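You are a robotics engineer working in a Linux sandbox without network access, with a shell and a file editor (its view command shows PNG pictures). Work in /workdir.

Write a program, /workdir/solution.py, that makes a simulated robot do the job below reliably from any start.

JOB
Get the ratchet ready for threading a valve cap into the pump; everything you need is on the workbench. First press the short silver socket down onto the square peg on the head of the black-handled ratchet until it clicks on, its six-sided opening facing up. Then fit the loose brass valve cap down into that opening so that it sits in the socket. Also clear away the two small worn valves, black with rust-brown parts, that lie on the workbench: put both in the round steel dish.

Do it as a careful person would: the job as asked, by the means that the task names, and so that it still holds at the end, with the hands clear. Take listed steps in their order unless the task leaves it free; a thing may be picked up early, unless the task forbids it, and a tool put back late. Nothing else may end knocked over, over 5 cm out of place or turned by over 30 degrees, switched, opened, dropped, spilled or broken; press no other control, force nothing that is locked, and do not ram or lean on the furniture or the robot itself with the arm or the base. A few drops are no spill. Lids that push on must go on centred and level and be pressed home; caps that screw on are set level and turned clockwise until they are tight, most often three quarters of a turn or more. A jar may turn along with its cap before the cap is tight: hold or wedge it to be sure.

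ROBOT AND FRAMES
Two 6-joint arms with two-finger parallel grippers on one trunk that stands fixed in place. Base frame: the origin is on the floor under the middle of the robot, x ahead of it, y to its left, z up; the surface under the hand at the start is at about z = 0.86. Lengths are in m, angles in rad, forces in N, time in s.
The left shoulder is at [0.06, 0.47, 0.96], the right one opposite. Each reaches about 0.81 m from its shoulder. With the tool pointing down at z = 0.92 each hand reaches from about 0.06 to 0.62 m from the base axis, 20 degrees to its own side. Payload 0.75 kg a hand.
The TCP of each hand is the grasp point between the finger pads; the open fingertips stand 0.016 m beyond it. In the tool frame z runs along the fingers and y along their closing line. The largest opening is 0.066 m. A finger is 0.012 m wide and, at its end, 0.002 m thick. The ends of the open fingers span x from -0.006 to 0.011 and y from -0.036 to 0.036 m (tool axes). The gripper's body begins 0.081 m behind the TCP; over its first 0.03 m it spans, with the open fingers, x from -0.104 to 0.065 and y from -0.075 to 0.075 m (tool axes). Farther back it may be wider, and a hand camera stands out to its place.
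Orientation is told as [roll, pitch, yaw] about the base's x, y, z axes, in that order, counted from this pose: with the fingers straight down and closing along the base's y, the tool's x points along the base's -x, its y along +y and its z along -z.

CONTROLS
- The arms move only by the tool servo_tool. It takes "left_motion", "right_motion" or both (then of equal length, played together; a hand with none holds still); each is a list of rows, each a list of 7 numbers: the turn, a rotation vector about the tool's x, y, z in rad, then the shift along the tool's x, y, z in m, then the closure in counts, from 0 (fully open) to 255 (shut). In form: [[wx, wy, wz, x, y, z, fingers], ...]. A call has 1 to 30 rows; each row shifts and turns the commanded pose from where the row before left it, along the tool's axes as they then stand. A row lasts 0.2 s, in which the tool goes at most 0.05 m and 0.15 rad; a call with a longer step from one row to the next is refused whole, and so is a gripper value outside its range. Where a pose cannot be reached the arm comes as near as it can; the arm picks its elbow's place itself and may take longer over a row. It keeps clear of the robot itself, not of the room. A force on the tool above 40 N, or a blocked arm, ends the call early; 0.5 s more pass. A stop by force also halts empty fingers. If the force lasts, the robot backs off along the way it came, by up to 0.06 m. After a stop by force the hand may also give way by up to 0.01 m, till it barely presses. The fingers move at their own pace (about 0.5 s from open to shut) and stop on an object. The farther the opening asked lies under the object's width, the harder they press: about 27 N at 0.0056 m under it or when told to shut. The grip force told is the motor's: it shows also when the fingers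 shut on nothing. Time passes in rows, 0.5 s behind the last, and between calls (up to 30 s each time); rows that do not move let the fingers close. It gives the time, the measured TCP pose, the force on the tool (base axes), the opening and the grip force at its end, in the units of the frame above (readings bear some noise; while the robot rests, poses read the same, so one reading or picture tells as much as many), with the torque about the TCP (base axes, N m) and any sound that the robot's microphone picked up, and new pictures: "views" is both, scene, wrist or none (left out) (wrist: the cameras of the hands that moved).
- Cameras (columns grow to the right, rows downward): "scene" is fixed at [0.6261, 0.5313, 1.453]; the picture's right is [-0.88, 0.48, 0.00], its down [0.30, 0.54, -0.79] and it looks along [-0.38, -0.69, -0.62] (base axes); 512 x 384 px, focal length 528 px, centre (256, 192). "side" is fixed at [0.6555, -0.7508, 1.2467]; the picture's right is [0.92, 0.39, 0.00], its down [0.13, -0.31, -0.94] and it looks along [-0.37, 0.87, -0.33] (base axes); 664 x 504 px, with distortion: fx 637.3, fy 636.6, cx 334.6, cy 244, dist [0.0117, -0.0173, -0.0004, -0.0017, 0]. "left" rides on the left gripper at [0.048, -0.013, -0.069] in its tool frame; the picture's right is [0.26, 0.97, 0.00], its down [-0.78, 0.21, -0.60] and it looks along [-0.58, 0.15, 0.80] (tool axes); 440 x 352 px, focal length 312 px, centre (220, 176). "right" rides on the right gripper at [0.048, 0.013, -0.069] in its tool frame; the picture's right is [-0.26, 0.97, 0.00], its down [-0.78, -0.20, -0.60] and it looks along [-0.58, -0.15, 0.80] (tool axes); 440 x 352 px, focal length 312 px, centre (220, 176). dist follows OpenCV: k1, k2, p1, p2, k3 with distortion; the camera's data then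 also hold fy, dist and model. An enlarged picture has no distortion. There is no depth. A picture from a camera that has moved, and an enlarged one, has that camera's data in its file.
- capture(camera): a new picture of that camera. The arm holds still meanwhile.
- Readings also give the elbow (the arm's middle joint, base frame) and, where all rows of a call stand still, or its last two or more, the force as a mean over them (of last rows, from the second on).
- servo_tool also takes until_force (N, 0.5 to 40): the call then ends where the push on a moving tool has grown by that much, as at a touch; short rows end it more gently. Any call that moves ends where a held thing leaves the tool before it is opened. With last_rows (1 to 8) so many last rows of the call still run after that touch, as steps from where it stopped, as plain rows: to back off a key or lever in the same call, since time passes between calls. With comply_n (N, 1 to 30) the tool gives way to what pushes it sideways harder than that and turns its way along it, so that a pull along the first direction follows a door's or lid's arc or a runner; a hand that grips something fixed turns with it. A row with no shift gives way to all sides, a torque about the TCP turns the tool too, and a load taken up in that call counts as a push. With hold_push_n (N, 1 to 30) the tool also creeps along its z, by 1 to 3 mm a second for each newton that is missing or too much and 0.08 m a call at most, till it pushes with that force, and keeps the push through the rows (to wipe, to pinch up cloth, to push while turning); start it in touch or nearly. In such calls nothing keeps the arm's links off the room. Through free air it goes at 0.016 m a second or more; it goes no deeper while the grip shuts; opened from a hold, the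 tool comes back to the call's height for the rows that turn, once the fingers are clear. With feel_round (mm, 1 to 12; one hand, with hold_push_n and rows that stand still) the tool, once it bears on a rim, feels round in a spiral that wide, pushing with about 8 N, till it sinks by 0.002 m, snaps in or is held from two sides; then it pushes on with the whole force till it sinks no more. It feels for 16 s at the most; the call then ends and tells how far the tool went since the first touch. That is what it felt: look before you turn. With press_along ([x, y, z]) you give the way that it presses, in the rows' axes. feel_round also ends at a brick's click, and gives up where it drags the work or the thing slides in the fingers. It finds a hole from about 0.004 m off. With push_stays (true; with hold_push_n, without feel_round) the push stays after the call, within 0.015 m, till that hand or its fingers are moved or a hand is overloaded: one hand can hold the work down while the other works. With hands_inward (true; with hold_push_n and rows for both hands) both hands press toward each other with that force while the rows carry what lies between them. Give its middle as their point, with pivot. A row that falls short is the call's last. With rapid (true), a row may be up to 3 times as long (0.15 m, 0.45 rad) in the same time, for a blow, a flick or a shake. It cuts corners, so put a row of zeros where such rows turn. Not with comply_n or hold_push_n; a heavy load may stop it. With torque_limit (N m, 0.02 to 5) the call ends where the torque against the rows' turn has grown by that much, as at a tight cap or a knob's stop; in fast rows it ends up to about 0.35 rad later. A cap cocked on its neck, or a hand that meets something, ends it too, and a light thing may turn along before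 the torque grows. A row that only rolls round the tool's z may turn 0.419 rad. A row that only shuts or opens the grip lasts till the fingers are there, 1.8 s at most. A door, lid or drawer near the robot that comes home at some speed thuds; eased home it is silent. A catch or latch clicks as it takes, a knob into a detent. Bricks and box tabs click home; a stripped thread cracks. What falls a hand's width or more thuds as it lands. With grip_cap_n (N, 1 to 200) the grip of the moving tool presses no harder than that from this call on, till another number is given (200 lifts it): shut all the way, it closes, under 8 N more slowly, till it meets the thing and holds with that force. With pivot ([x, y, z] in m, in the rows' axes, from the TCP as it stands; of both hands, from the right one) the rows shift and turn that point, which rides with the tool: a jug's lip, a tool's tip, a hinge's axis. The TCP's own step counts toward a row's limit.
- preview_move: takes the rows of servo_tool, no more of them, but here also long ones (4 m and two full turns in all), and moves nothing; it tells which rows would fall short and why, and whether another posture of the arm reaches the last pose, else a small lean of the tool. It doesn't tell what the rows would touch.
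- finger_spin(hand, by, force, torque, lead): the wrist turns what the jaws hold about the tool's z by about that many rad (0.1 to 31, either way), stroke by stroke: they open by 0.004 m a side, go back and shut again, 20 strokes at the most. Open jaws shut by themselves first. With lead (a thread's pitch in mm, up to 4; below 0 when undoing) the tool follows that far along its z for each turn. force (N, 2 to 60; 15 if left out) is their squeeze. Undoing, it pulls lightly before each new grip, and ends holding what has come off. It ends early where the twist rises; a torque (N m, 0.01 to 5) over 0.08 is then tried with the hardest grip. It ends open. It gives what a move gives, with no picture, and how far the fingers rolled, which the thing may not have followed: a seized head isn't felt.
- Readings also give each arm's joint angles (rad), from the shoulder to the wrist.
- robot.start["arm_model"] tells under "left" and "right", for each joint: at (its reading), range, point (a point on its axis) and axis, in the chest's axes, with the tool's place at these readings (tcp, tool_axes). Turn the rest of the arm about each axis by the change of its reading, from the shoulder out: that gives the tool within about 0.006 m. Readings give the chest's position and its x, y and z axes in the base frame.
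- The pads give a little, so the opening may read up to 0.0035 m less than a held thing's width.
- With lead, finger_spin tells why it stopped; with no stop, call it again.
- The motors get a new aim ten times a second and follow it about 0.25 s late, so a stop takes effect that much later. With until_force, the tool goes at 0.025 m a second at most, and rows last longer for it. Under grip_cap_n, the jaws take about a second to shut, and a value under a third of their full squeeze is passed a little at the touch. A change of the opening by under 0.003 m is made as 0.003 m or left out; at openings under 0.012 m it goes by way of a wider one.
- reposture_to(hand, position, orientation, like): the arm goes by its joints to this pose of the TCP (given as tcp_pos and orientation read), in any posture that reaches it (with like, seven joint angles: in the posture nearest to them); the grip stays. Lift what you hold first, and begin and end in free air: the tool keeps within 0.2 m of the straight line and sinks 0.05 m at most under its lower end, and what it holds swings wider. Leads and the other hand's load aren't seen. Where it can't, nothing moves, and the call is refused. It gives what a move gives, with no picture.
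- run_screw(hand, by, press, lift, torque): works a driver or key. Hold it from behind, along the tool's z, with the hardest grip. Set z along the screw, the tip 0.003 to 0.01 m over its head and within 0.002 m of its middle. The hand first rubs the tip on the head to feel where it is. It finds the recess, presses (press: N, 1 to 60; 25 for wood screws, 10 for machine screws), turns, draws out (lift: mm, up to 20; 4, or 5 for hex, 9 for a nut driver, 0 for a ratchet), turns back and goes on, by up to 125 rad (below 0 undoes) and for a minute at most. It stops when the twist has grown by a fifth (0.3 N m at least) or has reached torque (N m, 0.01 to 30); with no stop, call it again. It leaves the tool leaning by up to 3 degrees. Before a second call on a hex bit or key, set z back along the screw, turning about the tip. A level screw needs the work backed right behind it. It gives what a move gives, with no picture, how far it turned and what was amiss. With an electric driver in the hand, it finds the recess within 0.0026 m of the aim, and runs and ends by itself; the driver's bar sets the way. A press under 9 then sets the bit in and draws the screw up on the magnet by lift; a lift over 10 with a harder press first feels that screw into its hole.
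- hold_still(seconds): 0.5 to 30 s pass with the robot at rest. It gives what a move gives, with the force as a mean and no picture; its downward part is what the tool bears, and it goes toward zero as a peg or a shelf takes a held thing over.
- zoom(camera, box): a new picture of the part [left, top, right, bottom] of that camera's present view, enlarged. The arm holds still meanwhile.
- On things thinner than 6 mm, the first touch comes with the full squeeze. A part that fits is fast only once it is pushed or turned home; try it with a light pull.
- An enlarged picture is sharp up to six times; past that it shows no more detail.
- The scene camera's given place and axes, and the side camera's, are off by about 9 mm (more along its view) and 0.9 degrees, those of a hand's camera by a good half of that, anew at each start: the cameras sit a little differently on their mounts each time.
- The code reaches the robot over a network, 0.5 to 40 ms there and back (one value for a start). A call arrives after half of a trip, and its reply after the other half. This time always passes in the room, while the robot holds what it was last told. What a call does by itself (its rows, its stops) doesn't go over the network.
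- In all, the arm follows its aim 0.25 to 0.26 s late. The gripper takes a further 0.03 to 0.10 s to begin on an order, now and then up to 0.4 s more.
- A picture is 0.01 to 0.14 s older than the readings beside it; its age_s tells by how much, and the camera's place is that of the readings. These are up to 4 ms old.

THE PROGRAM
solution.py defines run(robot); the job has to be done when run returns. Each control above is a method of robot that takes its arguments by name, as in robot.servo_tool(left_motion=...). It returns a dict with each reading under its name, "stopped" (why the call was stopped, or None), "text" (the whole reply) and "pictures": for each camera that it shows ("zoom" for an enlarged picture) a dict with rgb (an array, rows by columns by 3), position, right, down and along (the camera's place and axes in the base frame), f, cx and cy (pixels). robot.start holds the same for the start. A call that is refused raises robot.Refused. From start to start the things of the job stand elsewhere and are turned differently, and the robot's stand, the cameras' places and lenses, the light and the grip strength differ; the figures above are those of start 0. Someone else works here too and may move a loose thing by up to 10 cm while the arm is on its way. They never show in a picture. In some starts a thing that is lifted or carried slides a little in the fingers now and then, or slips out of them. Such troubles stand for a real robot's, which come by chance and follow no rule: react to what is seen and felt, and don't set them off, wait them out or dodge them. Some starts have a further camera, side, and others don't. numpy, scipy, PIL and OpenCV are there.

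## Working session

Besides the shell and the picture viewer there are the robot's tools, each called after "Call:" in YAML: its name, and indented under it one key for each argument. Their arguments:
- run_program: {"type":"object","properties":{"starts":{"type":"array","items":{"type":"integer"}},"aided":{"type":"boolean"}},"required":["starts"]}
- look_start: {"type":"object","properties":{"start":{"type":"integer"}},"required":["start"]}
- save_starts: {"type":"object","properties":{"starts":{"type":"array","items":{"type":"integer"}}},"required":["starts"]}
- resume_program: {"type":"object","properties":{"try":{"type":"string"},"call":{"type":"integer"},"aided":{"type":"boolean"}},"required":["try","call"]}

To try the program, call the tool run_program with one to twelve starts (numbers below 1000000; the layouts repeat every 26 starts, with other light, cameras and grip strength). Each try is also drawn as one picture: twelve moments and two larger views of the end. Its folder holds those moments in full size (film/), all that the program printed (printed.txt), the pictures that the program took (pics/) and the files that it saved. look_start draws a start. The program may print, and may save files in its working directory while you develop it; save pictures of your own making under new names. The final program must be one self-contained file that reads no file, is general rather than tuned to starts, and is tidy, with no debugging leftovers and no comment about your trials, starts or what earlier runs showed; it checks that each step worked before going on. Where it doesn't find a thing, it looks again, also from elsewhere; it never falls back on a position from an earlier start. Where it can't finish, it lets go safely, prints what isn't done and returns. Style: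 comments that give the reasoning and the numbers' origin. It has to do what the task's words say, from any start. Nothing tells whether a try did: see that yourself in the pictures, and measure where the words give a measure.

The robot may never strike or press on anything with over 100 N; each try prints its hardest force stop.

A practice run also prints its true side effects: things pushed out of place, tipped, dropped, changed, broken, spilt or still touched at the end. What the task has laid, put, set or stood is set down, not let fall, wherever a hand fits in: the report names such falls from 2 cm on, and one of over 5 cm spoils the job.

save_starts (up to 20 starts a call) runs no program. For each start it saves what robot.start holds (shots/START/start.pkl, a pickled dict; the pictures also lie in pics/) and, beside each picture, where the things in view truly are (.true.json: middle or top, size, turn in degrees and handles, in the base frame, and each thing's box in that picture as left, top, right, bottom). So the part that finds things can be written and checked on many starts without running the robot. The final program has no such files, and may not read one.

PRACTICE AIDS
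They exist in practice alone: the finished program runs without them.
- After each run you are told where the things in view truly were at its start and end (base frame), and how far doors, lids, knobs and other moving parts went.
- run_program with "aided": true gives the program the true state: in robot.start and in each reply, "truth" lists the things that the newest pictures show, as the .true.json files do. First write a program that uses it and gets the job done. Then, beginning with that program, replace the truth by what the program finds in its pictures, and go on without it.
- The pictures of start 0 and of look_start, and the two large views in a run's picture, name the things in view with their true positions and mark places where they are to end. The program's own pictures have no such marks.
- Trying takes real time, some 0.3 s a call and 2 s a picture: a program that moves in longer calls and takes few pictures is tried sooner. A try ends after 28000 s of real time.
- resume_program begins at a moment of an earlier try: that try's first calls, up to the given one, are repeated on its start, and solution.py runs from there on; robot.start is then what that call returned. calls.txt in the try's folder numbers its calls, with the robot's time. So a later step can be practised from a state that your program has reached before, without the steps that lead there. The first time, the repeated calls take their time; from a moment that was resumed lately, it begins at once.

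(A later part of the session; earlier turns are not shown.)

```bash
cd /workdir && cat p4_see.py
```

```text
# ---------------------------------------------------------------- the shapes, as measured in the pictures

def socket_shape():
    shape = Shape().body(0.0122, 0, 0.008, lower_rim=True).body(0.015, 0.012, 0.027)
    shape.marking(0.0144, 0.032).marking(0.0136, 0.032, 6, spacing=0.001)
    shape.marking(0.0122, 0, face=-UP, spacing=0.003).marking(0.0068, 0, 4, face=-UP)
    for corner in np.arange(6) * np.pi / 3:         # the walls of the opening, as far down as they are always seen
        wall, before = -heading(corner + np.pi / 6), -heading(corner - np.pi / 6)
        top, beside = 0.0131 * heading(np.array([corner, corner + np.pi / 3])) + 0.031 * UP
        shape.line(top - 0.004 * UP, top, wall, before, spacing=0.001).line(top, beside, wall, wall)
    return shape


def cap_shape(head_only=False):
    shape = Shape().body(0.0127, 0.0171, 0.0241, 6).marking(0.0112, 0.025).marking(0.0051, 0.025)
    if not head_only:
        for radius, low, high in (0.0063, 0, 0.007), (0.0099, 0.007, 0.0143), (0.0121, 0.0159, 0.0171):
            shape.body(radius, low, high, lower_rim=True)
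    for flat in (np.arange(6) + 0.5) * np.pi / 3:   # the chamfer draws an arch along the top of each flat
        for corner in (flat - np.pi / 6, flat + np.pi / 6):
            shape.line(0.0127 * heading(corner) + 0.0241 * UP, 0.011 * heading(flat) + 0.025 * UP,
                       heading(flat), UP + 0.7 * heading(flat), spacing=0.001)
    return shape


def valve_shape():
    shape = Shape().body(0.0075, 0, 0.0032, lower_rim=True).body(0.0081, 0.0032, 0.0075, lower_rim=True)
    shape.marking(0.0048, 0.018).marking(0.0017, 0.018)
    for rib in np.arange(4) * np.pi / 2:
        out = heading(rib)
        for side in (heading(rib - np.pi / 2), heading(rib + np.pi / 2)):
            low, knee, top = (radius * out + 0.00135 * side + z * UP
                              for radius, z in ((0.0077, 0.0075), (0.0077, 0.0145), (0.0048, 0.0175)))
            shape.line(low, knee, out, out + side / 2, spacing=0.001)
            shape.line(knee, top, out + 0.6 * UP, out + 0.6 * UP, spacing=0.001)
    return shape


def peg_shape():
    """The square peg and the dark disc it stands on."""
    lower, upper = (Shape.corners(0.00627, z, 4) for z in (PEG_TOP - PEG_LENGTH, PEG_TOP))
    shape = Shape().marking(0.01175, PEG_TOP - PEG_LENGTH)
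    for k in range(4):
        face, before = heading((k + 1) * np.pi / 2), heading(k * np.pi / 2)
        shape.line(lower[k], upper[k], face, before, spacing=0.001)
        shape.line(upper[k], upper[k + 1], face, UP, spacing=0.0007)
        shape.line(lower[k], lower[k + 1], face, face, spacing=0.002)
    return shape


def dish_shape(close=False):
    """The rim; from close above, where only a third of it shows past the fingers, the floor's edge as well."""
    shape = Shape(0.3 if close else 0.8).marking(DISH_RADIUS, DISH_HEIGHT, spacing=0.004)
    return shape.marking(0.063, DISH_FLOOR, spacing=0.004) if close else shape


def fingers_shape(opening):
    """The edges of both fingers that the hand's camera sees, those of the three-cornered hole in each among them."""
    shape = Shape()
    for side in (-1, 1):
        at = partial(finger_point, opening, side)
        edges = [(at(0, -0.8), at(0, 0.8), 0.0008), (at(0.001, -1), at(0.035, -1), 0.002),
                 (at(0.01, 1), at(0.028, 1), 0.002), (at(0.001, 1, True), at(0.018, 1, True), 0.0015)]
        for slope in (0.195, -0.351):
            start, end = (np.r_[slope * back - 0.0011, at(0.0178 + back, 0)[1:]] for back in (0.001, 0.016))
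            edges.append((start, end, 0.0012))
        for start, end, spacing in edges:
            shape.line(start, end, -UP, -UP, spacing=spacing)
    return shape


SHAPES = {"socket": socket_shape(), "cap": cap_shape(), "valve": valve_shape(), "peg": peg_shape(), "dish": dish_shape()}
CAP_HEAD, DISH_CLOSE = cap_shape(head_only=True), dish_shape(close=True)
# The least score of a fit that is believed; true fits mostly reach 0.45 to 0.75.
SURE = {"socket": 0.35, "cap": 0.42, "valve": 0.5, "peg": 0.42, "dish": 0.34}

# How far a fit may stray, along and about the base's axes. The hand's camera is up to 6 degrees off its reading.
STANDING = [0.02, 0.02, 0.005, 0.05, 0.05, 0.3]
TIPPED = [0.02, 0.02, 0.005, 0.2, 0.2, 0.3]
IN_HAND = [0.004, 0.004, 0.004, 0.15, 0.15, 0.15]
HEIGHTS = (-0.007, 0.0, 0.007)      # how far the bench may seem to lie off its true height


def locate(view, near, radius, any_yaw=False, shape=None):
    """Measure a thing anew whose place is known to within the radius."""
    period = KINDS[near.kind].period if near.kind in KINDS else np.pi / 2
    guesses = [replace(near, foot=near.foot + lift * UP, axes=near.axes @ turn(part * period * UP))
               for part in ((0, 0.25, -0.25, 0.5) if any_yaw else (0,)) for lift in HEIGHTS]
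    fit = search(view, shape or SHAPES[near.kind], guesses, radius, STANDING if near.tilt < 0.15 else TIPPED)
    show('locate', view, fit, near, shape)  #D
    return fit


def confirm(view, near, radius, any_yaw=False, shape=None):
    """As locate, for a thing that has to be there for the work to go on."""
    fit = locate(view, near, radius, any_yaw, shape)
    if fit.score < SURE[near.kind]:
        raise Setback(f"the {near.kind} is not where it was")
    return fit


def identify(view, kind, place):
    """Measure a loose part near the place, which may be standing, lying on its side or upside down."""
    spins = [turn(part * KINDS[kind].period * UP) for part in (0, 0.25, 0.5, 0.75)]
    lying = turn([0, KINDS[kind].lying_tilt, 0])
    rests = [(spins, HEIGHTS, STANDING, 0.04),      # standing is by far the likeliest, so it gets a head start
             ([turn(yaw * UP) @ lying @ spin for yaw in YAWS for spin in spins[::2]], (0.0,), TIPPED, 0.0),
             ([turn([np.pi, 0, 0]) @ spin for spin in spins], HEIGHTS, STANDING, 0.0)]
    fits = []
    for poses, lifts, slack, head_start in rests:
        guesses = [Thing(kind, place, axes).resting(place + lift * UP) for axes in poses for lift in lifts]
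        fit = search(view, SHAPES[kind], guesses, 0.018, slack)
        fits.append((fit.score + head_start, fit))
    return max(fits, key=lambda entry: entry[0])[1]


def cap_on(view, socket):
    """The cap in or on the socket, or None if no brass shows there."""
    ring = np.vstack([radius * heading(np.arange(12) * np.pi / 6) for radius in (0.004, 0.008)])
    top = socket.at(KINDS["socket"].height)
    level = np.log(sample(view.rgb, view.pixels(np.array([top + ring, top + ring + 0.007 * UP]))) + 10)
    red, _, blue = (level - np.median(np.log(view.rgb + 10), axis=(0, 1))).reshape(-1, 3).T
    log('  brass', np.percentile(red - blue, [25, 50, 75]).round(2))  #D
    if np.percentile(red - blue, 75) < 0.2:
        return None
    tilts = [np.zeros(3), *(0.25 * heading(np.arange(6) * np.pi / 3))]
    guesses = [Thing("cap", top - depth * UP, turn(tilt) @ socket.axes @ turn(yaw * UP))
               for depth in (SOCKET_DEPTH, 0.008) for tilt in tilts for yaw in (0, np.pi / 6)]
    sunk = search(view, CAP_HEAD, guesses, 0.008, [0.003, 0.003, 0.003, 0.15, 0.15, 0.3])
    show('cap_on', view, sunk, guesses[0], CAP_HEAD)  #D
    return sunk if sunk.score > SURE["cap"] else likeliest([sunk, identify(view, "cap", top)])


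def engraving_votes(view, socket):
    """For each of the socket's six flats, how much this view speaks for the size being engraved over it.

    The engraving is a bright band 78 degrees wide, 19 to 24 mm up, and is centred over a side of the square hole.
    """
    around = np.radians(np.arange(0, 360, 4))
    outward = heading(around) @ socket.axes.T
    heights = np.array([0.0155, 0.0165, 0.0255, 0.0265, 0.0195, 0.0205, 0.0215, 0.0225])
    points = socket.foot + heights[:, None, None] * socket.axis + 0.015 * outward
    sight = view.eye - points[-1]
    seen = ((sight * outward).sum(1) > 0.25 * np.linalg.norm(sight, axis=1)) & view.shows(view.pixels(points)).all(0)
    level = np.log(sample(view.rgb, view.pixels(points)).mean(2) + 10)
    # Unlike a highlight, the band is brighter than what lies both above and below it.
    ridge = level[4:].mean(0) - np.maximum(level[:2].mean(0), level[2:4].mean(0))
    votes = (ridge / 0.1).clip(0, 1) - 0.2
    return np.array([votes[seen & (np.abs(nearest(around - flat, 0, 2 * np.pi)) < 0.62)].sum()
                     for flat in (np.arange(6) + 0.5) * np.pi / 3])


# ---------------------------------------------------------------- spotting things by colour

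class Chart:
    """A view redrawn as seen from straight above, sorted into brass, bright steel and black against the grey mat."""

    CELL = 0.002
    AREA = np.array([[0.24, -0.42], [0.585, 0.42]])     # from the bench's front edge to the washer, as far as both arms reach
    MARGIN = 0.03
    LEVEL = BENCH + 0.018

    def __init__(self, view):
        self.view = view
        xs, ys = (np.arange(low - self.MARGIN, high + self.MARGIN, self.CELL) for low, high in self.AREA.T)
        self.places = np.dstack([*np.meshgrid(xs, ys, indexing="ij"), np.full((len(xs), len(ys)), self.LEVEL)])
        pixels, rays = view.pixels(self.places), self.places - view.eye
        steep = -rays[..., 2] > 0.4 * np.linalg.norm(rays, axis=-1)     # a flatter view smears things too much
        self.known = view.shows(pixels) & steep & (view.depth(self.places) > 0.02)
        self.inside = self.known & np.all(np.abs(self.places[..., :2] - self.AREA.mean(0)) < np.ptp(self.AREA, axis=0) / 2, -1)
        # Colours are taken relative to the mat, which fills most of any view: that cancels exposure and colour cast.
        level = np.log(sample(view.rgb, pixels) + 10)
        mat = np.median(level[self.inside], axis=0) if self.inside.any() else 0
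        red, green, blue = np.moveaxis(level - mat, -1, 0)
        yellow = ((red - blue - 0.15) / 0.25).clip(0, 1) * ((green - blue - 0.8 * (red - green)) / 0.05).clip(0, 1)
        self.brass = yellow * self.known
        self.warmth = self.brass * (red - green)    # brass is about 0.12 redder than it is green, yellow plastic 0.02
        self.bright = ((blue - 0.35) / 0.35).clip(0, 1) * (1 - yellow) * self.known
        self.black = ((-0.2 - blue) / 0.3).clip(0, 1) * (1 - yellow) * self.known

    def mean(self, feature, outer, inner=0.0):
        """The mean of a feature over a disc or ring round each cell."""
        cells = np.arange(-int(outer / self.CELL), int(outer / self.CELL) + 1) * self.CELL
        radius = np.hypot(*np.meshgrid(cells, cells))
        ring = ((radius <= outer) & (radius >= inner)).astype(np.float32)
        return cv2.filter2D(feature.astype(np.float32), -1, ring / ring.sum(), borderType=cv2.BORDER_CONSTANT)

    def covers(self, place):
        """Whether the view shows all that lies within 3 cm of the place."""
        around = place + 0.03 * np.vstack([heading(np.arange(8) * np.pi / 4), np.zeros(3)])
        cells = np.round((around - self.places[0, 0])[:, :2] / self.CELL).astype(int)
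        return self.known[tuple(cells.clip(0, np.array(self.known.shape) - 1).T)].all()

    def peaks(self, score, apart, least):
        """The cells where a score is highest within the given distance."""
        score = cv2.GaussianBlur(score.astype(np.float32), (0, 0), 1.5)
        size = 2 * int(apart / self.CELL) + 1
        highest = cv2.dilate(score, cv2.getStructuringElement(cv2.MORPH_ELLIPSE, (size, size)))
        return [tuple(cell) for cell in np.argwhere((score >= highest) & (score > least) & self.inside)]

    def lead(self, kind, cell, height, score, yaw=0.0):
        """A thing standing on the bench, such that its part at this height shows at the cell."""
        ray = self.places[cell] - self.view.eye
        place = self.view.eye + ray * (BENCH + height - self.view.eye[2]) / ray[2]
        return Thing(kind, np.r_[place[:2], BENCH], turn(yaw * UP), float(score))

    def ratchets(self):
        """The likeliest place for a bright head and shank with a black handle behind and bare mat on both sides."""
        shank, handle = np.arange(0.04, 0.125, 0.02), np.arange(0.145, 0.22, 0.018)
        pad = int(RATCHET_LENGTH / self.CELL) + 2
        # Half of the handle is gloss, so half black counts in full.
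        bright, black, bare = (np.pad(cv2.GaussianBlur(feature.astype(np.float32), (0, 0), 1), pad)
                               for feature in (self.bright, 0.4 + 1.2 * self.black, self.known - self.bright))
        parts = [(bright, 1, [(-0.011, 0), (0, -0.01), (0, 0.01), (0.02, -0.007), (0.02, 0.007)]),
                 (bare, 1, 0.028 * heading(np.radians(np.arange(90, 271, 30)))[:, :2]),
                 (bright, 3, [(along, 0) for along in shank]),
                 (bare, 3, [(along, across) for along in shank[1:] for across in (-0.016, 0.016)]),
                 (black, 1, [(along, across) for along in handle for across in (-0.005, 0.005)])]
        cells = np.argwhere(self.inside & (self.mean(self.bright, 0.014) > 0.4))
        leads = []
        for yaw in np.radians(np.arange(0, 360, 3)) if len(cells) else ():
            score = 1.0
            for feature, power, probes in parts:
                steps = np.round(np.array(probes) @ turn(yaw * UP)[:2, :2].T / self.CELL).astype(int) + pad
                score *= np.mean([feature[tuple((cells + step).T)] for step in steps], axis=0).clip(0, 1) ** power
            leads.append(self.lead("ratchet", tuple(cells[score.argmax()]), 0.02, score.max(), yaw))
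        return [likeliest(leads)] if leads else []

    def dishes(self):
        """Wide bright patches, scored by how well the dish's rim fits them."""
        score = self.mean(self.bright, 0.07) - self.mean(self.bright, 0.1, 0.088)
        return [locate(self.view, self.lead("dish", cell, 0.028, 0), 0.03) for cell in self.peaks(score, 0.05, 0.3)]

    def parts(self, fixtures):
        """Likely sockets, caps and valves, apart from the glare of the ratchet and the dish."""
        clear = np.ones(self.known.shape, bool)
        for thing in fixtures:
            clear &= self.outside(thing)
        bright = self.bright * clear
        brass, lit = self.mean(self.brass, 0.012), self.mean(np.maximum(self.brass, bright), 0.012)
        whole, black, warmth = self.mean(self.known, 0.018), self.mean(self.black, 0.012), self.mean(self.warmth, 0.012)
        leads = []
        for cell in self.peaks(self.mean(self.brass, 0.008) * (0.5 + lit), 0.016, 0.03):
            hue = np.clip((warmth[cell] / brass[cell] - 0.03) / 0.04, 0, 1)
            if lit[cell] > 0.5:
                leads.append(self.lead("cap", cell, KINDS["cap"].glint, hue * lit[cell] * min(1, 3 * brass[cell])))
            elif whole[cell] > 0.9:     # a sliver of the cap at the edge of the view would pass for a valve
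                leads.append(self.lead("valve", cell, KINDS["valve"].glint, hue * min(1, 4 * brass[cell] + black[cell])))
        patches = cv2.morphologyEx((bright > 0.4).astype(np.uint8), cv2.MORPH_CLOSE, np.ones((3, 3), np.uint8))
        for patch in cv2.findContours(patches, cv2.RETR_EXTERNAL, cv2.CHAIN_APPROX_SIMPLE)[0]:
            (column, row), sides, _ = cv2.minAreaRect(patch)
            cell = round(row), round(column)
            if 0.014 < min(sides) * self.CELL and max(sides) * self.CELL < 0.052 and self.inside[cell]:
                fill = min(1, cv2.contourArea(patch) * self.CELL ** 2 / (np.pi * 0.013 ** 2))
                leads.append(self.lead("socket", cell, KINDS["socket"].glint, fill * whole[cell] ** 4 - 3 * brass[cell]))
        return [lead for lead in leads if lead.score > 0.1]

    def outside(self, thing):
        """The cells that do not show the ratchet or the dish."""
        shown = np.zeros(self.known.shape, bool)
        for height in (0.005, 0.02, 0.032) if thing.kind == "ratchet" else (0.0, 0.02, DISH_HEIGHT):
            rays = self.places - self.view.eye
            points = (self.view.eye + rays * (BENCH + height - self.view.eye[2]) / rays[..., 2:]).reshape(-1, 3)
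            gap = thing.extent(points)[0] if thing.kind == "ratchet" else np.hypot(*(points - thing.foot)[:, :2].T) - DISH_RADIUS
            shown |= gap.reshape(shown.shape) < 0.002
        return ~shown


# ---------------------------------------------------------------- hands

class Hand(Arm):
    """An arm with its camera and what it holds."""

    def __init__(self, robot, name):
        super().__init__(robot, name)
        self.fingers_seen = None    # the fingers' pose in the tool frame, going by the camera's given place
        self.held = None            # in the tool frame

    def picture(self):
        reply = self.listen(self.robot.capture(camera=self.name))
        keep(self, reply)  #D
        return reply["pictures"][self.name]

    def calibrate(self, pictures):
        """Find how the camera sits on its mount, from where it sees the open fingers.

        The pictures, the last of them from the present pose, are averaged: the fingers stay and the rest fades.
        """
        mean = np.exp(np.mean([np.log(picture["rgb"] + 10.0) for picture in pictures], axis=0)) - 10
        view = View({**pictures[-1], "rgb": mean}, self.axes.T, -self.axes.T @ self.tcp)
        guesses = [Thing("fingers", view.axes[2] * depth) for depth in np.arange(-0.018, 0.02, 0.003)]
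        fit = search(view, fingers_shape(self.opening), guesses, 0.016, [0.02] * 3 + [0.008] * 3, view.axes[2])
        log('calib', self.name, mm(fit.foot), round(fit.score, 2))  #D
        if self.fingers_seen is None or fit.score > self.fingers_seen.score:
            self.fingers_seen = fit

    def view_of(self, picture, tcp, axes):
        """The view of a picture taken at this pose, with the camera placed so that it sees the fingers where they are."""
        rotation = axes @ self.fingers_seen.axes.T @ axes.T
        view = View(picture, rotation, tcp - rotation @ (tcp + axes @ self.fingers_seen.foot))
        for side in (-1, 1):
            view.block(finger_points(self.opening, side, 0.052) @ axes.T + tcp)
        return view

    def look(self):
        """A new view. What the hand holds is measured in it, since it may have slid, and is then masked out."""
        view = self.view_of(self.picture(), self.tcp, self.axes)
        if self.held:
            if self.held.kind != "valve":       # too little of a valve shows between the fingers
                self.measure_load(view)
            view.block(self.load.hull())
        return view

    def measure_load(self, view):
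        hold, turns = self.tcp + self.axes @ HOLD, np.radians([-28, -14, 0, 14, 28])
        rotations = [turn(self.axes @ [roll, pitch, 0]) for roll in turns for pitch in turns]
        guesses = [self.load.moved(rotation, hold - rotation @ hold) for rotation in rotations]
        fit = search(view, SHAPES[self.held.kind], guesses, 0.01, IN_HAND, view.axes[2])
        show('load', view, fit, self.load)  #D
        self.load = fit if fit.score > SURE[fit.kind] else replace(self.load, score=0.0)

    @property
    def load(self):
        """What the hand holds, in the base frame."""
        return self.held.moved(self.axes, self.tcp)

    @load.setter
    def load(self, thing):
        self.held = thing.seen_from(self.tcp, self.axes)

    def release(self):
        self.ease()
        kind, self.held = self.held.kind, None
        self.fingers(KINDS[kind].width + RELEASE)
```

```bash
cd /workdir && cat p5_bench.py d2_dev.py
```

```text
# ---------------------------------------------------------------- looking round the bench

class Bench:
    """What is known of the things on the bench, and the moves and looks that keep it up to date."""

    # Posts (x, y to the hand's own side, inward yaw) from which the two hands together see the whole bench.
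    # A hand waits at the last one, out of the other's way.
    POSTS = [(0.32, 0.20, 1.4), (0.27, 0.12, 0.0), (0.27, 0.29, 0.0)]
    GAZE = np.array([-0.05, 0.0, 0.095])    # a spot in the tool frame that shows between the open fingers, 0.19 m away

    def __init__(self, robot):
        self.hands = [Hand(robot, "left"), Hand(robot, "right")]
        self.ratchet = self.dish = None
        self.peg = self.socket = self.cap = None    # the bare peg, the socket on it and the cap on that, if seen so
        self.stored = []                            # the valves in the dish
        self.leads = []                             # what may be loose parts
        self.surveys = 0

    def things(self, *but):
        known = [self.ratchet, self.dish, self.socket, self.cap, *self.stored, *(t for t in self.leads if t.score > 0.3)]
        return [thing for thing in known if thing and thing not in but]

    def move(self, hand, tcp, axes):
        """Go to a pose, no higher than the things on the way call for: what slips out then does not fall far."""
        outline = np.vstack([hand_points(FULL_OPENING), *([hand.held.hull()] if hand.held else [])])
        points = np.vstack([outline @ turned.T for turned in (hand.axes, axes)])
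        height = BENCH + PEG_TOP - points[:, 2].min()       # clear of the ratchet and of any loose part, seen or not
        for thing in self.things():
            aside, top = thing.extent(np.linspace(hand.tcp, tcp, 20))
            near = np.hypot(*points[:, :2].T) > aside.min() - 0.025
            height = max(height, top - points[near, 2].min(initial=np.inf))
        margin, step = (0.01, 0.025) if hand.held else (0.025, 0.04)
        hand.travel(tcp, axes, height + margin, step)

    def post(self, hand, x, y, yaw):
        tcp = np.array([x, -hand.mirror * y, BENCH + 0.27])
        if np.linalg.norm(hand.tcp - tcp) > 0.015:
            self.move(hand, tcp, hand_axes(hand.mirror * yaw, -0.1))
        if hand.closure:
            hand.fingers(FULL_OPENING)

    def park(self, but=None):
        for hand in self.hands:
            if hand is not but:
                self.post(hand, *self.POSTS[-1])

    def survey(self):
        """Look over the whole bench, each time from somewhat different places."""
        nudge = 0.035 * min(self.surveys, 1) * heading(2.4 * self.surveys)
        self.surveys += 1
        charts = []
        for hand in self.hands:
            self.park(but=hand)
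            shots = []
            for post in self.POSTS:
                self.post(hand, *(post + nudge))
                shots.append((hand.picture(), hand.tcp, hand.axes))
            hand.calibrate([picture for picture, _, _ in shots])
            charts += [Chart(hand.view_of(*shot)) for shot in shots]
        fixtures, self.leads = [], []
        for chart in charts:
            found = [t for t in chart.ratchets() if t.score > 0.15] + [t for t in chart.dishes() if t.score > SURE["dish"]]
            fixtures += found
            self.leads += chart.parts(found)
        self.ratchet = likeliest(t for t in fixtures if t.kind == "ratchet") or self.ratchet
        self.dish = likeliest(t for t in fixtures if t.kind == "dish") or self.dish
        log('survey', *[brief(t) for t in [self.ratchet, self.dish] + sorted(self.leads, key=lambda t: -t.score)[:8] if t])  #D

    def inspect(self, place, earlier=(), distance=1.0):
        """A close look at a place, from another side than that of the earlier views."""
        def cost(way):
            turns = [nearest(bearing(way.axes[:, 0]) - bearing(view.eye - place), 0, 2 * np.pi) for view in earlier]
            return way.cost + sum((max(0.0, 2.1 - abs(angle)) / 0.35) ** 2 for angle in turns)

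        ways = ways_to(self.hands, place + 0.02 * UP, YAWS, [-0.1, 0.1, 0.3], FULL_OPENING, self.things(), distance * self.GAZE)
        if not ways:
            raise Setback("a place cannot be looked at from close by")
        way = min(ways, key=cost)
        log('inspect', mm(place), way_text(way))  #D
        self.park(but=way.hand)
        self.move(way.hand, way.tcp, way.axes)
        if way.hand.closure:
            way.hand.fingers(FULL_OPENING)
        return way.hand.look()

    def notice(self, view):
        """Put what a close view shows of the loose parts in place of the older leads there."""
        chart = Chart(view)
        fresh = chart.parts([thing for thing in (self.ratchet, self.dish) if thing])
        self.leads = [lead for lead in self.leads if not chart.covers(lead.foot)] + fresh
        log('  notice', *[brief(t) for t in fresh])  #D
        return fresh

    def in_dish(self, thing):
        return self.dish is not None and span(thing.foot, self.dish.foot) < DISH_RADIUS - 0.005

    def is_loose(self, thing):
        on_ratchet = self.ratchet is not None and self.ratchet.extent(thing.middle[None])[0][0] < 0.004
        return not on_ratchet and not self.in_dish(thing)

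    def find(self, kind):
        """Look closely at the leads, the likeliest first and twice at the most, until one proves to be a loose part."""
        looks = []

        def views_of(lead):
            return [view for place, view in looks if span(place, lead.foot) < 0.04]

        def promise(lead):      # from afar, a cap on its side and a valve can be taken for each other
            return lead.score * (1.0 if lead.kind == kind else 0.1 * ({lead.kind, kind} == {"cap", "valve"}))

        for _ in range(6):
            leads = [lead for lead in self.leads if promise(lead) and self.is_loose(lead) and len(views_of(lead)) < 2]
            if not leads:
                break
            place = (lead := max(leads, key=promise)).foot
            view = self.inspect(place, views_of(lead))
            looks.append((place, view))
            near = likeliest(t for t in self.notice(view) if t.kind == kind and self.is_loose(t) and span(t.foot, place) < 0.06)
            part = near and identify(view, kind, near.foot)
            show('identify', view, part, near) if part else None  #D
            if part and part.score > SURE[kind] and self.is_loose(part):
                self.leads = [lead for lead in self.leads if lead is not near and span(lead.foot, part.middle) > 0.02]
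                return part, view
        raise Setback(f"no loose {kind} is to be seen")

    def examine_ratchet(self):
        """See whether the peg is bare or has the socket on it, and whether the cap is in that."""
        if not self.ratchet:
            raise Setback("the ratchet is not to be seen")
        views = []
        while len(views) < 3:
            views.append(view := self.inspect(self.ratchet.foot + 0.015 * UP, views))
            peg = locate(view, Thing("peg", self.ratchet.foot), 0.045, any_yaw=True)
            socket = locate(view, Thing("socket", self.ratchet.foot + SEAT * UP), 0.045, any_yaw=True)
            # Each shape fits the other thing fairly well, so what was last heard and done has a say.
            lead = peg.score - socket.score + (-0.15 if self.socket else 0.1)
            best = peg if lead > 0 else socket
            if best.score > SURE[best.kind]:
                self.peg, self.socket = (peg, None) if best is peg else (None, socket)
                self.ratchet = replace(self.ratchet, foot=np.r_[best.foot[:2], BENCH])
                self.cap = self.socket and cap_on(view, self.socket)
                self.notice(view)
                return
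        raise Setback("the head of the ratchet is not to be seen")

    def examine_dish(self):
        """Measure the dish and count the valves in it."""
        if not self.dish:
            raise Setback("the dish is not to be seen")
        view = self.inspect(self.dish.foot, distance=1.8)
        self.dish = confirm(view, self.dish, 0.045)
        # A lead is placed on the bench; on the dish's floor the same pixels are nearer to the camera.
        nearer = DISH_FLOOR / (view.eye[2] - BENCH)
        self.stored = [replace(lead, foot=lead.foot + nearer * (view.eye - lead.foot)) for lead in self.notice(view)
                       if lead.kind == "valve" and lead.score > 0.3 and self.in_dish(lead)]
        log('  stored', *[brief(t) for t in self.stored])  #D



import builtins, pickle, time, traceback
_LOG=open('log.txt','w')
NOW={'clock':0,'truth':None}
def log(*a): builtins.print('%5.0f'%NOW['clock'],*a,file=_LOG,flush=True)
np.set_printoptions(legacy='1.25',suppress=True,linewidth=200)
def mm(v): return (np.array(v)*1e3).round(1)
NM={'socket':'wrench socket','cap':'brass valve cap','valve':'worn valve','dish':'steel parts dish','peg':'ratchet wrench drive','ratchet':'ratchet wrench drive'}
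DATA=[]
def brief(t): return '%s(%.0f,%.0f,%.0f t%.0f y%.0f s%.2f)'%(t.kind,*t.foot[:2]*1e3,(t.foot[2]-BENCH)*1e3,np.degrees(t.tilt),np.degrees(t.yaw),t.score)
def way_text(w): return w and '[%s yaw %.0f lean %.0f cost %.1f]'%(w.hand.name,np.degrees(bearing(w.axes[:,1])-np.pi/2),np.degrees(lean_of(w.axes)),w.cost)
def keep(hand,reply):
    NOW['truth']=reply.get('truth');p=dict(reply['pictures'][hand.name])
    DATA.append(dict(tag='',arm=hand.name,pic=p,tcp=hand.tcp,axes=hand.axes,opening=hand.opening,truth=reply.get('truth'),clock=NOW['clock'],fits=[],hand=hand,held=hand.held and (hand.held.kind,hand.held.foot,hand.held.axes)))
    DATA[-1]['seen']=hand.fingers_seen and (hand.fingers_seen.foot,hand.fingers_seen.axes)
def true(kind,near):
    l=[t for t in NOW['truth'] or [] if t['name']==NM[kind]]
    return min(l,key=lambda t:span(t['centre'],near),default=None)
def show(tag,view,fit,prior,shape=None):
    if fit.kind=='dish' and shape is None and fit.score<0.3: return
    t=true(fit.kind,fit.foot);x=''
    if t:
        c=np.array(t['centre']);m=fit.middle if fit.kind in KINDS else fit.at(0.027 if fit.kind=='peg' else 0.021)
        x='| off true %s tilt %s'%(mm(m-c).round(),t.get('tilt'))
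    log('   #%d'%(len(DATA)-1),tag,brief(fit),'d',mm(fit.foot-prior.foot),x)
    DATA[-1]['fits'].append((tag,fit.kind,fit.foot,fit.axes,fit.score,prior.foot,prior.axes,'head' if shape is CAP_HEAD else 'close' if shape is DISH_CLOSE else None))
def trace(tag,hand,target,top,outward):
    e=hand.load.foot-target.at(top);U=heading(outward);x=''
    NOW['truth']=NOW.get('last');a,b=true(hand.held.kind,hand.tcp),true(target.kind,hand.tcp)
    if a and b:
        d=np.array(a['centre'])-KINDS[hand.held.kind].height/2*hand.load.axis-np.array(b['centre'])-(0.0055 if target.kind=='peg' else 0.016)*UP
        x='| true along %.0f across %.0f z %.0f tilt %s yaw %.0f'%(d@U*1e3,d@np.cross(UP,U)*1e3,d[2]*1e3,a.get('tilt'),nearest(a['yaw']-(5.5+b['now']+(true('wrench',hand.tcp) or {'yaw':-90})['yaw']+90 if target.kind=='peg' else b['yaw']),0,90 if target.kind=='peg' else 60))
    log('    ',tag,'along %.1f across %.1f z %.1f'%(e@U*1e3,e@np.cross(UP,U)*1e3,e[2]*1e3),hand.force,x)
NM['wrench']='ratchet wrench'
_read=Arm.read
def read(self,reply):
    NOW['clock']=reply['clock'];NOW['last']=reply.get('truth')
    if 'heard' in reply['text']: log('     HEARD',reply['text'][reply['text'].index('heard'):][:60].split('\n')[0])
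    _read(self,reply)
Arm.read=read
_run=run
def run(robot):
    try: _run(robot)
    except Exception:
        log(traceback.format_exc()[-900:]);print('CRASH')
    log('END cpu %.0f'%time.process_time())
    for d in DATA:
        h=d.pop('hand');d['pic']['png']=cv2.imencode('.png',d['pic'].pop('rgb'))[1]
        if not d['seen']: d['seen']=(h.fingers_seen.foot,h.fingers_seen.axes)
    pickle.dump(DATA,open('data.pkl','wb'))
```

```bash
cd /workdir && cat p6_job.py
```

```text
# ---------------------------------------------------------------- handling parts

class Handler(Bench):
    """Takes parts up and sets them down."""

    SPOTS = np.array([[x, y, BENCH] for x in np.arange(0.31, 0.48, 0.02) for y in np.arange(-0.32, 0.33, 0.02)])

    def grasps(self, part):
        """The ways to take a part, the best first: across it if it lies, and a cap by its flats."""
        if 0.7 < part.tilt < 2.4:
            yaws = bearing(part.axis) + np.array([0, np.pi])
        else:
            yaws = part.yaw + np.arange(6) * np.pi / 3 if part.kind == "cap" else YAWS
        leans = LEANS[LEANS > -0.2] if part.tilt < 0.7 else LEANS
        return ways_to(self.hands, part.hold(), yaws, leans, KINDS[part.kind].width + APPROACH, self.things(part))

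    def fetch(self, find, goals, but=(), leans=(-1, 1)):
        """Take up the part that find gives, in a way that can bring it to one of its goals; return the hand.

        If there is no good way, because the part has fallen over or is too far off, it is first set down anew.
        """
        for detours in range(4):
            part = find()
            ways, direct, tried = self.grasps(part), None, set()
            for way in ways:
                # The goals come in several yaws, so that of the ways with one hand and lean only the best counts.
                lean = round(lean_of(way.axes), 2)
                if leans[0] < lean < leans[1] and (way.hand, lean) not in tried and not (direct and way.cost > direct.cost):
                    tried.add((way.hand, lean))
                    end = delivery(way.hand, part.seen_from(way.tcp, way.axes), goals(part), self.things(part, *but))
                    direct = cheapest([direct, end and replace(way, cost=way.cost + end.cost)])
            detour = cheapest(replace(way, cost=way.cost + 4 + 10 * detours + min(
                unrest(part.turned(hand_axes(0, lean) @ way.axes.T)) for lean in LEANS)) for way in ways)
            way = cheapest([direct, detour])
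            log('fetch', brief(part), 'direct', way_text(direct), 'detour', way_text(detour))  #D
            if not way:
                raise Setback(f"the {part.kind} is out of reach")
            self.grasp(way, part)
            if way is direct:
                return way.hand
            self.set_aside(way.hand)
        raise Setback("a part cannot be brought into a good place")

    def grasp(self, way, part):
        """Come down along the fingers, looking and correcting on the way; shut; lift; see how the part is held."""
        hand, tcp, axes, kind = way.hand, way.tcp, way.axes, part.kind
        back = 0.04 * axes[:, 2] / axes[2, 2]

        def aim(radius):
            nonlocal part, tcp, axes
            seen = confirm(hand.look(), part, radius)
            if kind == "cap" or part.tilt > 0.7:
                axes = turn(turn_vector(seen.axes @ part.axes.T)[2] * UP) @ axes
            before, part, tcp = tcp, seen, seen.hold() - axes @ HOLD
            return np.linalg.norm(tcp - before)

        self.park(but=hand)
        hand.fingers(KINDS[kind].width + APPROACH)
        self.move(hand, tcp + back, axes)
        if aim(0.025) > 0.01:
            hand.follow([(tcp + back, axes)])
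            aim(0.01)
        hand.follow([(tcp + share * back, axes) for share in (1, 0.7, 0.4, 0.1)])
        hand.place(tcp, axes, 0.0015, 2)
        if aim(0.006) > 0.0015:
            hand.place(tcp, axes, 0.0015, 2)
        hand.fingers(0)
        log('  opening', hand.opening)  #D
        if not -0.006 < hand.opening - KINDS[kind].width < 0.005:       # ribs and corners make a few millimetres
            hand.fingers(KINDS[kind].width + APPROACH)
            raise Setback(f"the fingers did not close on the {kind}")
        hand.load = part
        if kind == "socket":
            self.socket = None
        if kind == "cap":
            self.cap = None
        hand.shift(0.012 * UP, 0.004)
        hand.look()

    def set_down(self, way):
        """From above the goal, lower what the hand holds until it rests, and let go."""
        way.hand.shift(way.tcp + 0.008 * UP - way.hand.tcp, 0.012)
        way.hand.lower(way.tcp, way.axes, 0.005)
        way.hand.release()

    def set_aside(self, hand):
        """Put what the hand holds on a free spot: upright if the wrist allows, and within reach of the next step."""
        others = self.things()
        gaps = np.min([thing.extent(self.SPOTS)[0] for thing in others], axis=0)
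        free = [not self.in_dish(Thing("spot", spot)) for spot in self.SPOTS] & (gaps > 0.03)
        costs = ((0.06 - gaps).clip(0) / 0.015) ** 2 + (np.hypot(*(self.SPOTS - hand.tcp)[:, :2].T) / 0.3) ** 2
        target = (self.dish if hand.held.kind == "valve" else self.ratchet).foot
        finishers = [other for other in self.hands if span(other.shoulder, target) < 0.6] or self.hands
        goals = []
        for lean in LEANS:
            part = hand.held.turned(hand_axes(0, lean))
            # Standing a part up takes a steep lean, for which it has to be well within the arm's reach.
            takers, reach = (finishers, 0.54) if part.tilt < 0.7 else ([hand], 0.42)
            excess = np.min([np.hypot(*(self.SPOTS - taker.shoulder)[:, :2].T) for taker in takers], axis=0) - reach
            total = unrest(part) + costs + (excess.clip(0) / 0.03) ** 2
            goals += [(total[spot], part.turned(turn(yaw * UP)).resting(self.SPOTS[spot]))
                      for spot in np.flatnonzero(free)[np.argsort(total[free])[:40:2]] for yaw in YAWS[::2]]
        way = delivery(hand, hand.held, goals, others)
        if not way:
            raise Setback("there is no room to set a part down")
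        log('aside', way_text(way), brief(way.goal))  #D
        self.move(hand, way.tcp + 0.02 * UP, way.axes)
        hand.look()
        goal = hand.load.resting(np.r_[way.goal.middle[:2], BENCH])
        self.set_down(Way(hand, *carrying(hand.held, goal), 0.0))
        self.leads.append(Thing(goal.kind, np.r_[goal.middle[:2], BENCH], score=1.1))

    def let_go(self):
        """After a setback, set down whatever a hand still holds."""
        for hand in self.hands:
            for tries_left in (2, 1, 0):
                try:
                    if hand.held:
                        hand.fingers(0)
                    if not hand.held or hand.opening < 0.004:
                        hand.held = None
                    elif hand.held.kind == "socket" and hand.clicked:
                        hand.release()
                    elif tries_left:
                        self.set_aside(hand)
                    else:
                        hand.lower(hand.tcp - (hand.load.hull()[:, 2].min() - BENCH) * UP, hand.axes, 0.005)
                        hand.release()
                except Setback as setback:
                    print(f"While letting go: {setback}.")

    def line_up(self, hand, target, pose):
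        """Bring what the hand holds to a few millimetres over the peg or the socket; return that as it is seen there.

        pose gives the TCP and axes for a height over the target. The load hides most of what is under it, so the
        target is first measured from 3 cm aside; the look from straight above then only trims the result.
        """
        for side in (1, 1, -1, -1):
            tcp, axes = pose(target, 0.011)
            self.move(hand, tcp + 0.03 * side * hand.mirror * heading(bearing(axes[:, 1])), axes)
            seen = locate(hand.look(), target, 0.025, any_yaw=True)
            if seen.score > SURE[seen.kind] and hand.held.score:
                moved, target = span(seen.foot, target.foot), seen
                if moved < 0.012:
                    break
        else:
            raise Setback(f"the {target.kind} and what the hand holds are not both to be seen")
        hand.follow([pose(target, 0.009)])
        hand.place(*pose(target, 0.005), tries=1)
        view = hand.look()
        seen = search(view, SHAPES[target.kind], [target], 0.004, [0.002, 0.002, 0.002, 0.02, 0.02, 0.03])
        show('trim', view, seen, target)  #D
        target = seen if seen.score > 0.25 else target
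        hand.place(*pose(target, 0.003))
        return target


# ---------------------------------------------------------------- the job

class Job(Handler):
    ATTEMPTS = 7

    def __init__(self, robot):
        super().__init__(robot)
        self.keys = []          # the socket's flats, as angles from its x, by how likely each is over a side of its square hole
        self.refits = 0

    def persist(self, task):
        """Work at a task, with a fresh look round after each setback; tell whether it is done."""
        for attempt in range(self.ATTEMPTS):
            try:
                if attempt or not self.surveys:
                    self.survey()
                task()
                return True
            except Setback as setback:
                print(f"Looking again: {setback}.")
                log('SETBACK', setback)  #D
                self.let_go()
        return False

    def prepare_ratchet(self):
        for _ in range(6):
            self.examine_ratchet()
            if not (self.socket and any(hand.clicked for hand in self.hands)):
                self.mount_socket()
            elif not self.cap_sits():
                self.seat_cap()
            else:
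                return
        raise Setback("the ratchet is still not ready")

    def clear_valves(self):
        for _ in range(4):
            self.examine_dish()
            if len(self.stored) >= 2:
                return
            self.store_valve()
        raise Setback("the valves are still not both in the dish")

    def find_socket(self):
        """The socket, with its key read if it stands: only two of its six flats line up with its square hole."""
        socket, view = (self.socket, None) if self.socket else self.find("socket")
        views, votes = [view] if view else [], engraving_votes(view, socket) if view else np.zeros(6)
        while socket.tilt < 0.7 and votes.max() < 1.5 and len(views) < 3:
            views.append(self.inspect(socket.foot, views))
            socket = confirm(views[-1], socket, 0.03)
            votes += engraving_votes(views[-1], socket)
        log('  votes', votes.round(1))  #D
        self.keys = (np.argsort(-np.maximum(votes[:3], votes[3:])) + 0.5) * np.pi / 3
        self.socket = self.socket and socket
        return socket

    def mount_socket(self):
        """Take the socket, from the bench or from where it sits loose on the peg, and press it on until it clicks."""
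        self.peg = self.peg or Thing("peg", self.ratchet.foot)

        def goals(socket, rank=0):
            yaws = np.arange(4) * np.pi / 2 - self.keys[rank] if socket.tilt < 0.7 else []
            return [(0, Thing("socket", self.peg.at(PEG_TOP), self.peg.axes @ turn(yaw * UP))) for yaw in yaws]

        # The hand leans a further 20 degrees for the fitting, which the wrist allows only from a modest lean.
        hand = self.fetch(self.find_socket, goals, [self.ratchet], leans=(0.14, 0.42))
        for rank in (0, 0, 1, 2):
            way = delivery(hand, hand.held, goals(hand.load, rank), self.things(self.ratchet))
            if not way or not -0.05 < lean_of(way.axes) < 0.55:
                raise Setback("the socket has turned too far in the fingers")
            log('thread', rank, way_text(way))  #D
            hand.clicked = False
            if self.thread_socket(hand, self.keys[rank], way.goal.yaw):
                hand.press(33)      # the catch takes 19 to 27 N
            if hand.clicked:
                self.socket = hand.load
                hand.release()
                return
            hand.ease()
            hand.shift((self.peg.at(PEG_TOP + 0.01)[2] - hand.load.foot[2]) * UP, 0.003)
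        raise Setback("the socket does not go onto the peg")

    def thread_socket(self, hand, key, yaw):
        """Work the socket's hole onto the peg; tell whether it has gone in.

        The fit is too close to be aimed at. So the socket is tilted toward the robot and slid outward along the
        peg's diagonal, until the peg's near corner catches in the hole's, which centres it; then it is righted.
        """
        tilt, stroke = 0.35, 0.0042
        outward = nearest(self.peg.yaw + np.pi / 4, bearing(self.peg.foot - hand.shoulder), np.pi / 2)

        def pose(peg, height, along=-stroke, share=1.0):
            diagonal = nearest(np.pi / 4, outward - peg.yaw, np.pi / 2)
            axes = turn(-share * tilt * heading(diagonal + np.pi / 2)) @ turn(nearest(-key, yaw - peg.yaw, np.pi / 2) * UP)
            foot = peg.at(PEG_TOP + height) + along * peg.axes @ heading(diagonal)
            return carrying(hand.held, Thing("socket", foot, peg.axes @ axes))

        self.peg = peg = self.line_up(hand, self.peg, pose)
        self.ratchet = replace(self.ratchet, foot=np.r_[peg.foot[:2], BENCH])
        trace('hover', hand, peg, PEG_TOP, outward)  #D
        hand.follow([pose(peg, height) for height in (0.001, -0.0015, -0.003)])     # 3 mm too deep makes a light push
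        for part in np.arange(-2, 4).reshape(2, 3) / 3:
            hand.follow([pose(peg, -0.003, along) for along in stroke * part])
        trace('slid', hand, peg, PEG_TOP, outward)  #D
        on_top = hand.load.foot[2]
        for part in np.arange(11, -1, -1).reshape(4, 3) / 12:
            hand.follow([pose(peg, -0.008 + 0.005 * share, stroke, share) for share in part])
        trace('righted', hand, peg, PEG_TOP, outward)  #D
        return hand.load.foot[2] < on_top - 0.0025

    def cap_sits(self):
        """Whether the cap is down in the socket and straight. One that is only a little cocked is refitted once."""
        if not self.cap:
            return False
        depth = (self.socket.at(KINDS["socket"].height) - self.cap.foot) @ self.socket.axis
        tilt = angle_between(self.cap.axis, self.socket.axis)
        log('  cap depth', mm(depth), 'tilt', round(np.degrees(tilt)))  #D
        return depth > 0.012 and tilt < (0.2 if self.refits < 2 else 0.3)

    def seat_cap(self):
        """Take the cap, from the bench or from where it has caught on the socket, and lower it into the socket."""
        self.refits += 1
        rim = KINDS["socket"].height

        def goals(cap):
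            yaws = np.arange(6) * np.pi / 3 if cap.tilt < 0.7 else []
            return [(0, Thing("cap", self.socket.at(rim), self.socket.axes @ turn(yaw * UP))) for yaw in yaws]

        def pose(socket, height):
            axes = socket.axes @ turn(nearest(0, way.goal.yaw - socket.yaw, np.pi / 3) * UP)
            return carrying(hand.held, Thing("cap", socket.at(rim + height), axes))

        hand = self.fetch(lambda: self.cap or self.find("cap")[0], goals, [self.ratchet, self.socket])
        for _ in range(3):
            way = delivery(hand, hand.held, goals(hand.load), self.things(self.ratchet, self.socket))
            if not way or not -0.2 < lean_of(way.axes) < 0.85:
                raise Setback("the cap has turned too far in the fingers")
            log('seat', way_text(way))  #D
            self.socket = self.line_up(hand, self.socket, pose)
            trace('hover', hand, self.socket, rim, 0)  #D
            hand.lower(*pose(self.socket, -SOCKET_DEPTH), 0.002)
            trace('down', hand, self.socket, rim, 0)  #D
            # The cap's shoulder would catch on the rim at 7 mm; past 10 mm it is in.
            if hand.load.foot[2] < self.socket.at(rim - 0.01)[2]:
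                self.cap = hand.load
                hand.release()
                return
            hand.ease()
            hand.shift(0.018 * UP, 0.004)
        raise Setback("the cap does not go into the socket")

    def store_valve(self):
        # Spots 25 mm from the middle leave room for the fingers, both toward the wall and toward the other valve.
        spots = np.r_[self.dish.foot[:2], BENCH + DISH_FLOOR] + 0.025 * heading(np.arange(6) * np.pi / 3)
        spots = [spot for spot in spots if all(span(spot, valve.foot) > 0.02 for valve in self.stored)]

        def goals(valve):
            return [(sum((0.02 / span(spot, other.foot)) ** 2 * 10 for other in self.stored),
                     valve.turned(turn(yaw * UP)).resting(spot)) for spot in spots for yaw in YAWS[::2]]

        hand = self.fetch(lambda: self.find("valve")[0], goals)
        way = delivery(hand, hand.held, goals(hand.load), self.things())
        if not way:
            raise Setback("the dish is out of reach")
        log('store', way_text(way), brief(way.goal))  #D
        self.move(hand, way.tcp + 0.04 * UP, way.axes)
        moved = (confirm(hand.look(), self.dish, 0.025, shape=DISH_CLOSE).foot - self.dish.foot) * [1, 1, 0]
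        hand.follow([(way.tcp + moved + 0.04 * UP, way.axes)])
        self.set_down(replace(way, tcp=way.tcp + moved))


def run(robot):
    job = Job(robot)
    ready = job.persist(job.prepare_ratchet)
    cleared = job.persist(job.clear_valves)
    ready = ready and job.persist(job.prepare_ratchet)      # the valves were taken from close by: see that all still holds
    job.persist(job.park)
    if not ready:
        print("Not done: " + ("the cap is not in the socket." if any(hand.clicked for hand in job.hands)
                              else "the socket is not on the ratchet, and so the cap is not in it."))
    if not cleared:
        print(f"Not done: only {len(job.stored)} of the two valves seen in the dish.")
    if ready and cleared:
        print("Done: the socket has clicked on, the cap sits in it, and both valves are in the dish.")
```

```bash
cd /workdir && cat vt.py sv.py tools.py; ls runs | tail -30; ls
```

```text
from tools import *
def log(*a): print(*a)
def mm(v): return (np.array(v)*1e3).round(1)
_show=show
def show(*a): pass
exec(''.join(open(f).read() for f in ('p0_head.py','p1_arm.py','p2_plan.py','p3_fit.py','p4_see.py')))
np.set_printoptions(legacy='1.25',suppress=True,linewidth=200,precision=2)
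def draw(view,items,box=None,scale=2,gain=1.0):
    im=np.clip(view.rgb*gain,0,255).astype(np.uint8)
    if box is None: box=(0,0,im.shape[1],im.shape[0])
    M=np.float32([[scale,0,-scale*box[0]],[0,scale,-scale*box[1]]])
    im=cv2.warpAffine(im,M,(int(scale*(box[2]-box[0])),int(scale*(box[3]-box[1]))),flags=cv2.INTER_CUBIC)
    for k,fit in enumerate(items):
        _,px,_=SHAPES[fit.kind].outline(view,fit.axes,fit.foot)
        for p in px: cv2.circle(im,tuple(np.round((p-box[:2])*scale*8).astype(int).clip(-99999,99999).tolist()),8,[(255,0,0),(0,255,255),(0,255,0)][k%3],-1,cv2.LINE_AA,3)
    return im
def crop(view,items,size=220,m=1.25,gain=1.3):
    f=items[0];_,px,_=SHAPES[f.kind].outline(view,f.axes,f.foot);c=(px.min(0)+px.max(0))/2;h=np.ptp(px,axis=0).max()/2*m
    b=np.r_[c-h,c+h];return draw(view,items,b,size/(b[2]-b[0]),gain)
MOUNTS=pickle.load(open('mounts.pkl','rb'))
def view_of(d):
    h=Hand.__new__(Hand);h.opening=d['opening']
    if 'seen' in d: h.fingers_seen=Thing('fingers',*d['seen'])
    else: x=MOUNTS[d['id'].split('#')[0].replace('s','_start')+d['arm']];h.fingers_seen=Thing('fingers',x[:3],turn(x[3:]))
    return h.view_of(d['pic'],d['tcp'],d['axes'])
NM={'socket':'wrench socket','cap':'brass valve cap','valve':'worn valve','dish':'steel parts dish','peg':'ratchet wrench drive','ratchet':'ratchet wrench drive'}
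def true_of(d,kind,near=None):
    l=[t for t in d['truth'] if t['name']==NM[kind]]
    if not l: return None
    return min(l,key=lambda t:span(t['centre'],d['tcp'] if near is None else near))
import sys
exec(open('vt.py').read())
def shape_of(f): return {'head':CAP_HEAD,'close':DISH_CLOSE}.get(f[7]) or SHAPES[f[1]]
def pic(d,size=330,full=False,only=None,gain=1.2):
    v=view_of(d);fits=[f for f in d['fits'] if not only or f[1] in only]
    px=[shape_of(f).outline(v,f[3],f[2])[1] for f in fits]
    if full or not px: b=np.array([0,-44,440,396.])
    else: P=np.vstack(px);c=(P.min(0)+P.max(0))/2;h=np.ptp(P,axis=0).max()/2*1.3;b=np.r_[c-h,c+h]
    s=size/(b[2]-b[0]);raw=draw(v,[],b,s,gain);im=raw.copy()
    for k,p in enumerate(px):
        for q in p: cv2.circle(im,tuple(np.round((q-b[:2])*s*8).astype(int).clip(-99999,99999).tolist()),7,[(255,0,0),(0,255,255),(0,255,0)][k%3],-1,cv2.LINE_AA,3)
    return im,d['id']+' '+' '.join('%s%.2f'%(f[1],f[4]) for f in fits)
if __name__=='__main__':
    out=[];run=None
    for a in sys.argv[1:]:
        if '_' in a: D=data(a.replace('_','_start') if 'start' not in a else a)
        else: out.append(pic(D[int(a.rstrip('f'))],full=a.endswith('f')))
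    montage([o[0] for o in out],'m.png',min(4,len(out)),(330,330),[o[1] for o in out])
import json,glob,pickle,numpy as np
def truth(s):
    out={}
    for f in sorted(glob.glob(f'shots/{s}/pics/*.true.json')):
        for t in json.load(open(f))['things']:
            out[(t['name'],tuple(t['centre']))]=t
    return list(out.values())
def start(s): return pickle.load(open(f'shots/{s}/start.pkl','rb'))
from PIL import Image, ImageDraw
def montage(files,out,cols=4,size=(440,352),labels=None):
    rows=(len(files)+cols-1)//cols
    W=Image.new('RGB',(size[0]*cols,size[1]*rows))
    for i,f in enumerate(files):
        im=(Image.open(f) if isinstance(f,str) else Image.fromarray(f)).convert('RGB').resize(size,Image.LANCZOS)
        ImageDraw.Draw(im).text((3,3),labels[i] if labels else (f.split('/')[-1] if isinstance(f,str) else str(i)),fill=(255,255,0))
        W.paste(im,(size[0]*(i%cols),size[1]*(i//cols)))
    W.save(out)
import cv2
def loadpic(f):
    j=json.load(open(f.replace('.png','.json')));j={k:(np.array(v) if isinstance(v,list) else v) for k,v in j.items()}
    j['rgb']=np.array(Image.open(f).convert('RGB'));return j
def pr(p,X):
    d=np.asarray(X)-p['position'];z=d@p['along']
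    return np.stack([p['cx']+p['f']*(d@p['right'])/z,p['cy']+p['f']*(d@p['down'])/z],-1)
def topview(p,c,half,n=500):
    g=np.linspace(half,-half,n);X=np.stack(np.broadcast_arrays(c[0]+g[:,None],c[1]+g[None,:],c[2]),-1)
    uv=pr(p,X).astype(np.float32)-0.5
    return cv2.remap(p['rgb'],uv[...,0],uv[...,1],cv2.INTER_LINEAR)
def data(run):
    D=pickle.load(open(f'runs/{run}/data.pkl','rb'))
    for i,d in enumerate(D):
        d['pic']['rgb']=cv2.imdecode(d['pic'].pop('png'),1);d['id']='%s#%d'%(run.replace('_start','s'),i)
    return D
def show(D,out='m.png',cols=4,size=(440,352)): montage([d['pic']['rgb'] for d in D],out,cols,size,[d['id']+' '+d['tag'] for d in D])
import os
def runs(pat='02[789]_*'): return sorted(os.path.basename(os.path.dirname(f)) for f in glob.glob(f'runs/{pat}/data.pkl'))
def alldata(pat='02[789]_*'): return [d for r in runs(pat) for d in data(r)]
016_start26
017_start26
018_start26
019_start26
020_start26
021_start26
022_start26
023_start26
024_start26
025_start26
026_start1
026_start2
026_start3
027_start2
028_start3
028_start4
029_start10
029_start11
029_start12
029_start13
029_start14
029_start17
029_start18
029_start5
029_start6
029_start7
029_start8
029_start9
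030_start0
030_start2
__pycache__
a.txt
b.txt
c.txt
d0_log.py
d1_aided.py
d2_dev.py
dev.sh
lay.py
m.png
m2.png
m_cap.png
m_cap_h.png
m_hand0.png
m_scene0.png
m_scene1.png
m_socket.png
m_socket_h.png
m_valve.png
mk.sh
mounts.pkl
old
p0_head.py
p1_arm.py
p2_plan.py
p3_fit.py
p4_see.py
p5_bench.py
p6_job.py
pegv.pkl
pics
runs
sh.py
shots
sockfits.pkl
sockv.pkl
solution.py
sp.py
start0
sv.py
t_a.py
t_cov.py
t_d.py
t_e.py
t_f0.py
t_f1.py
t_h.py
t_id.py
t_p.py
t_p2.py
t_pg.py
t_plan.py
t_r.py
t_s.py
t_sv.py
t_sv2.py
t_tune.py
t_v.py
t_v2.py
t_v3.py
t_v4.py
tools.py
vt.py
```

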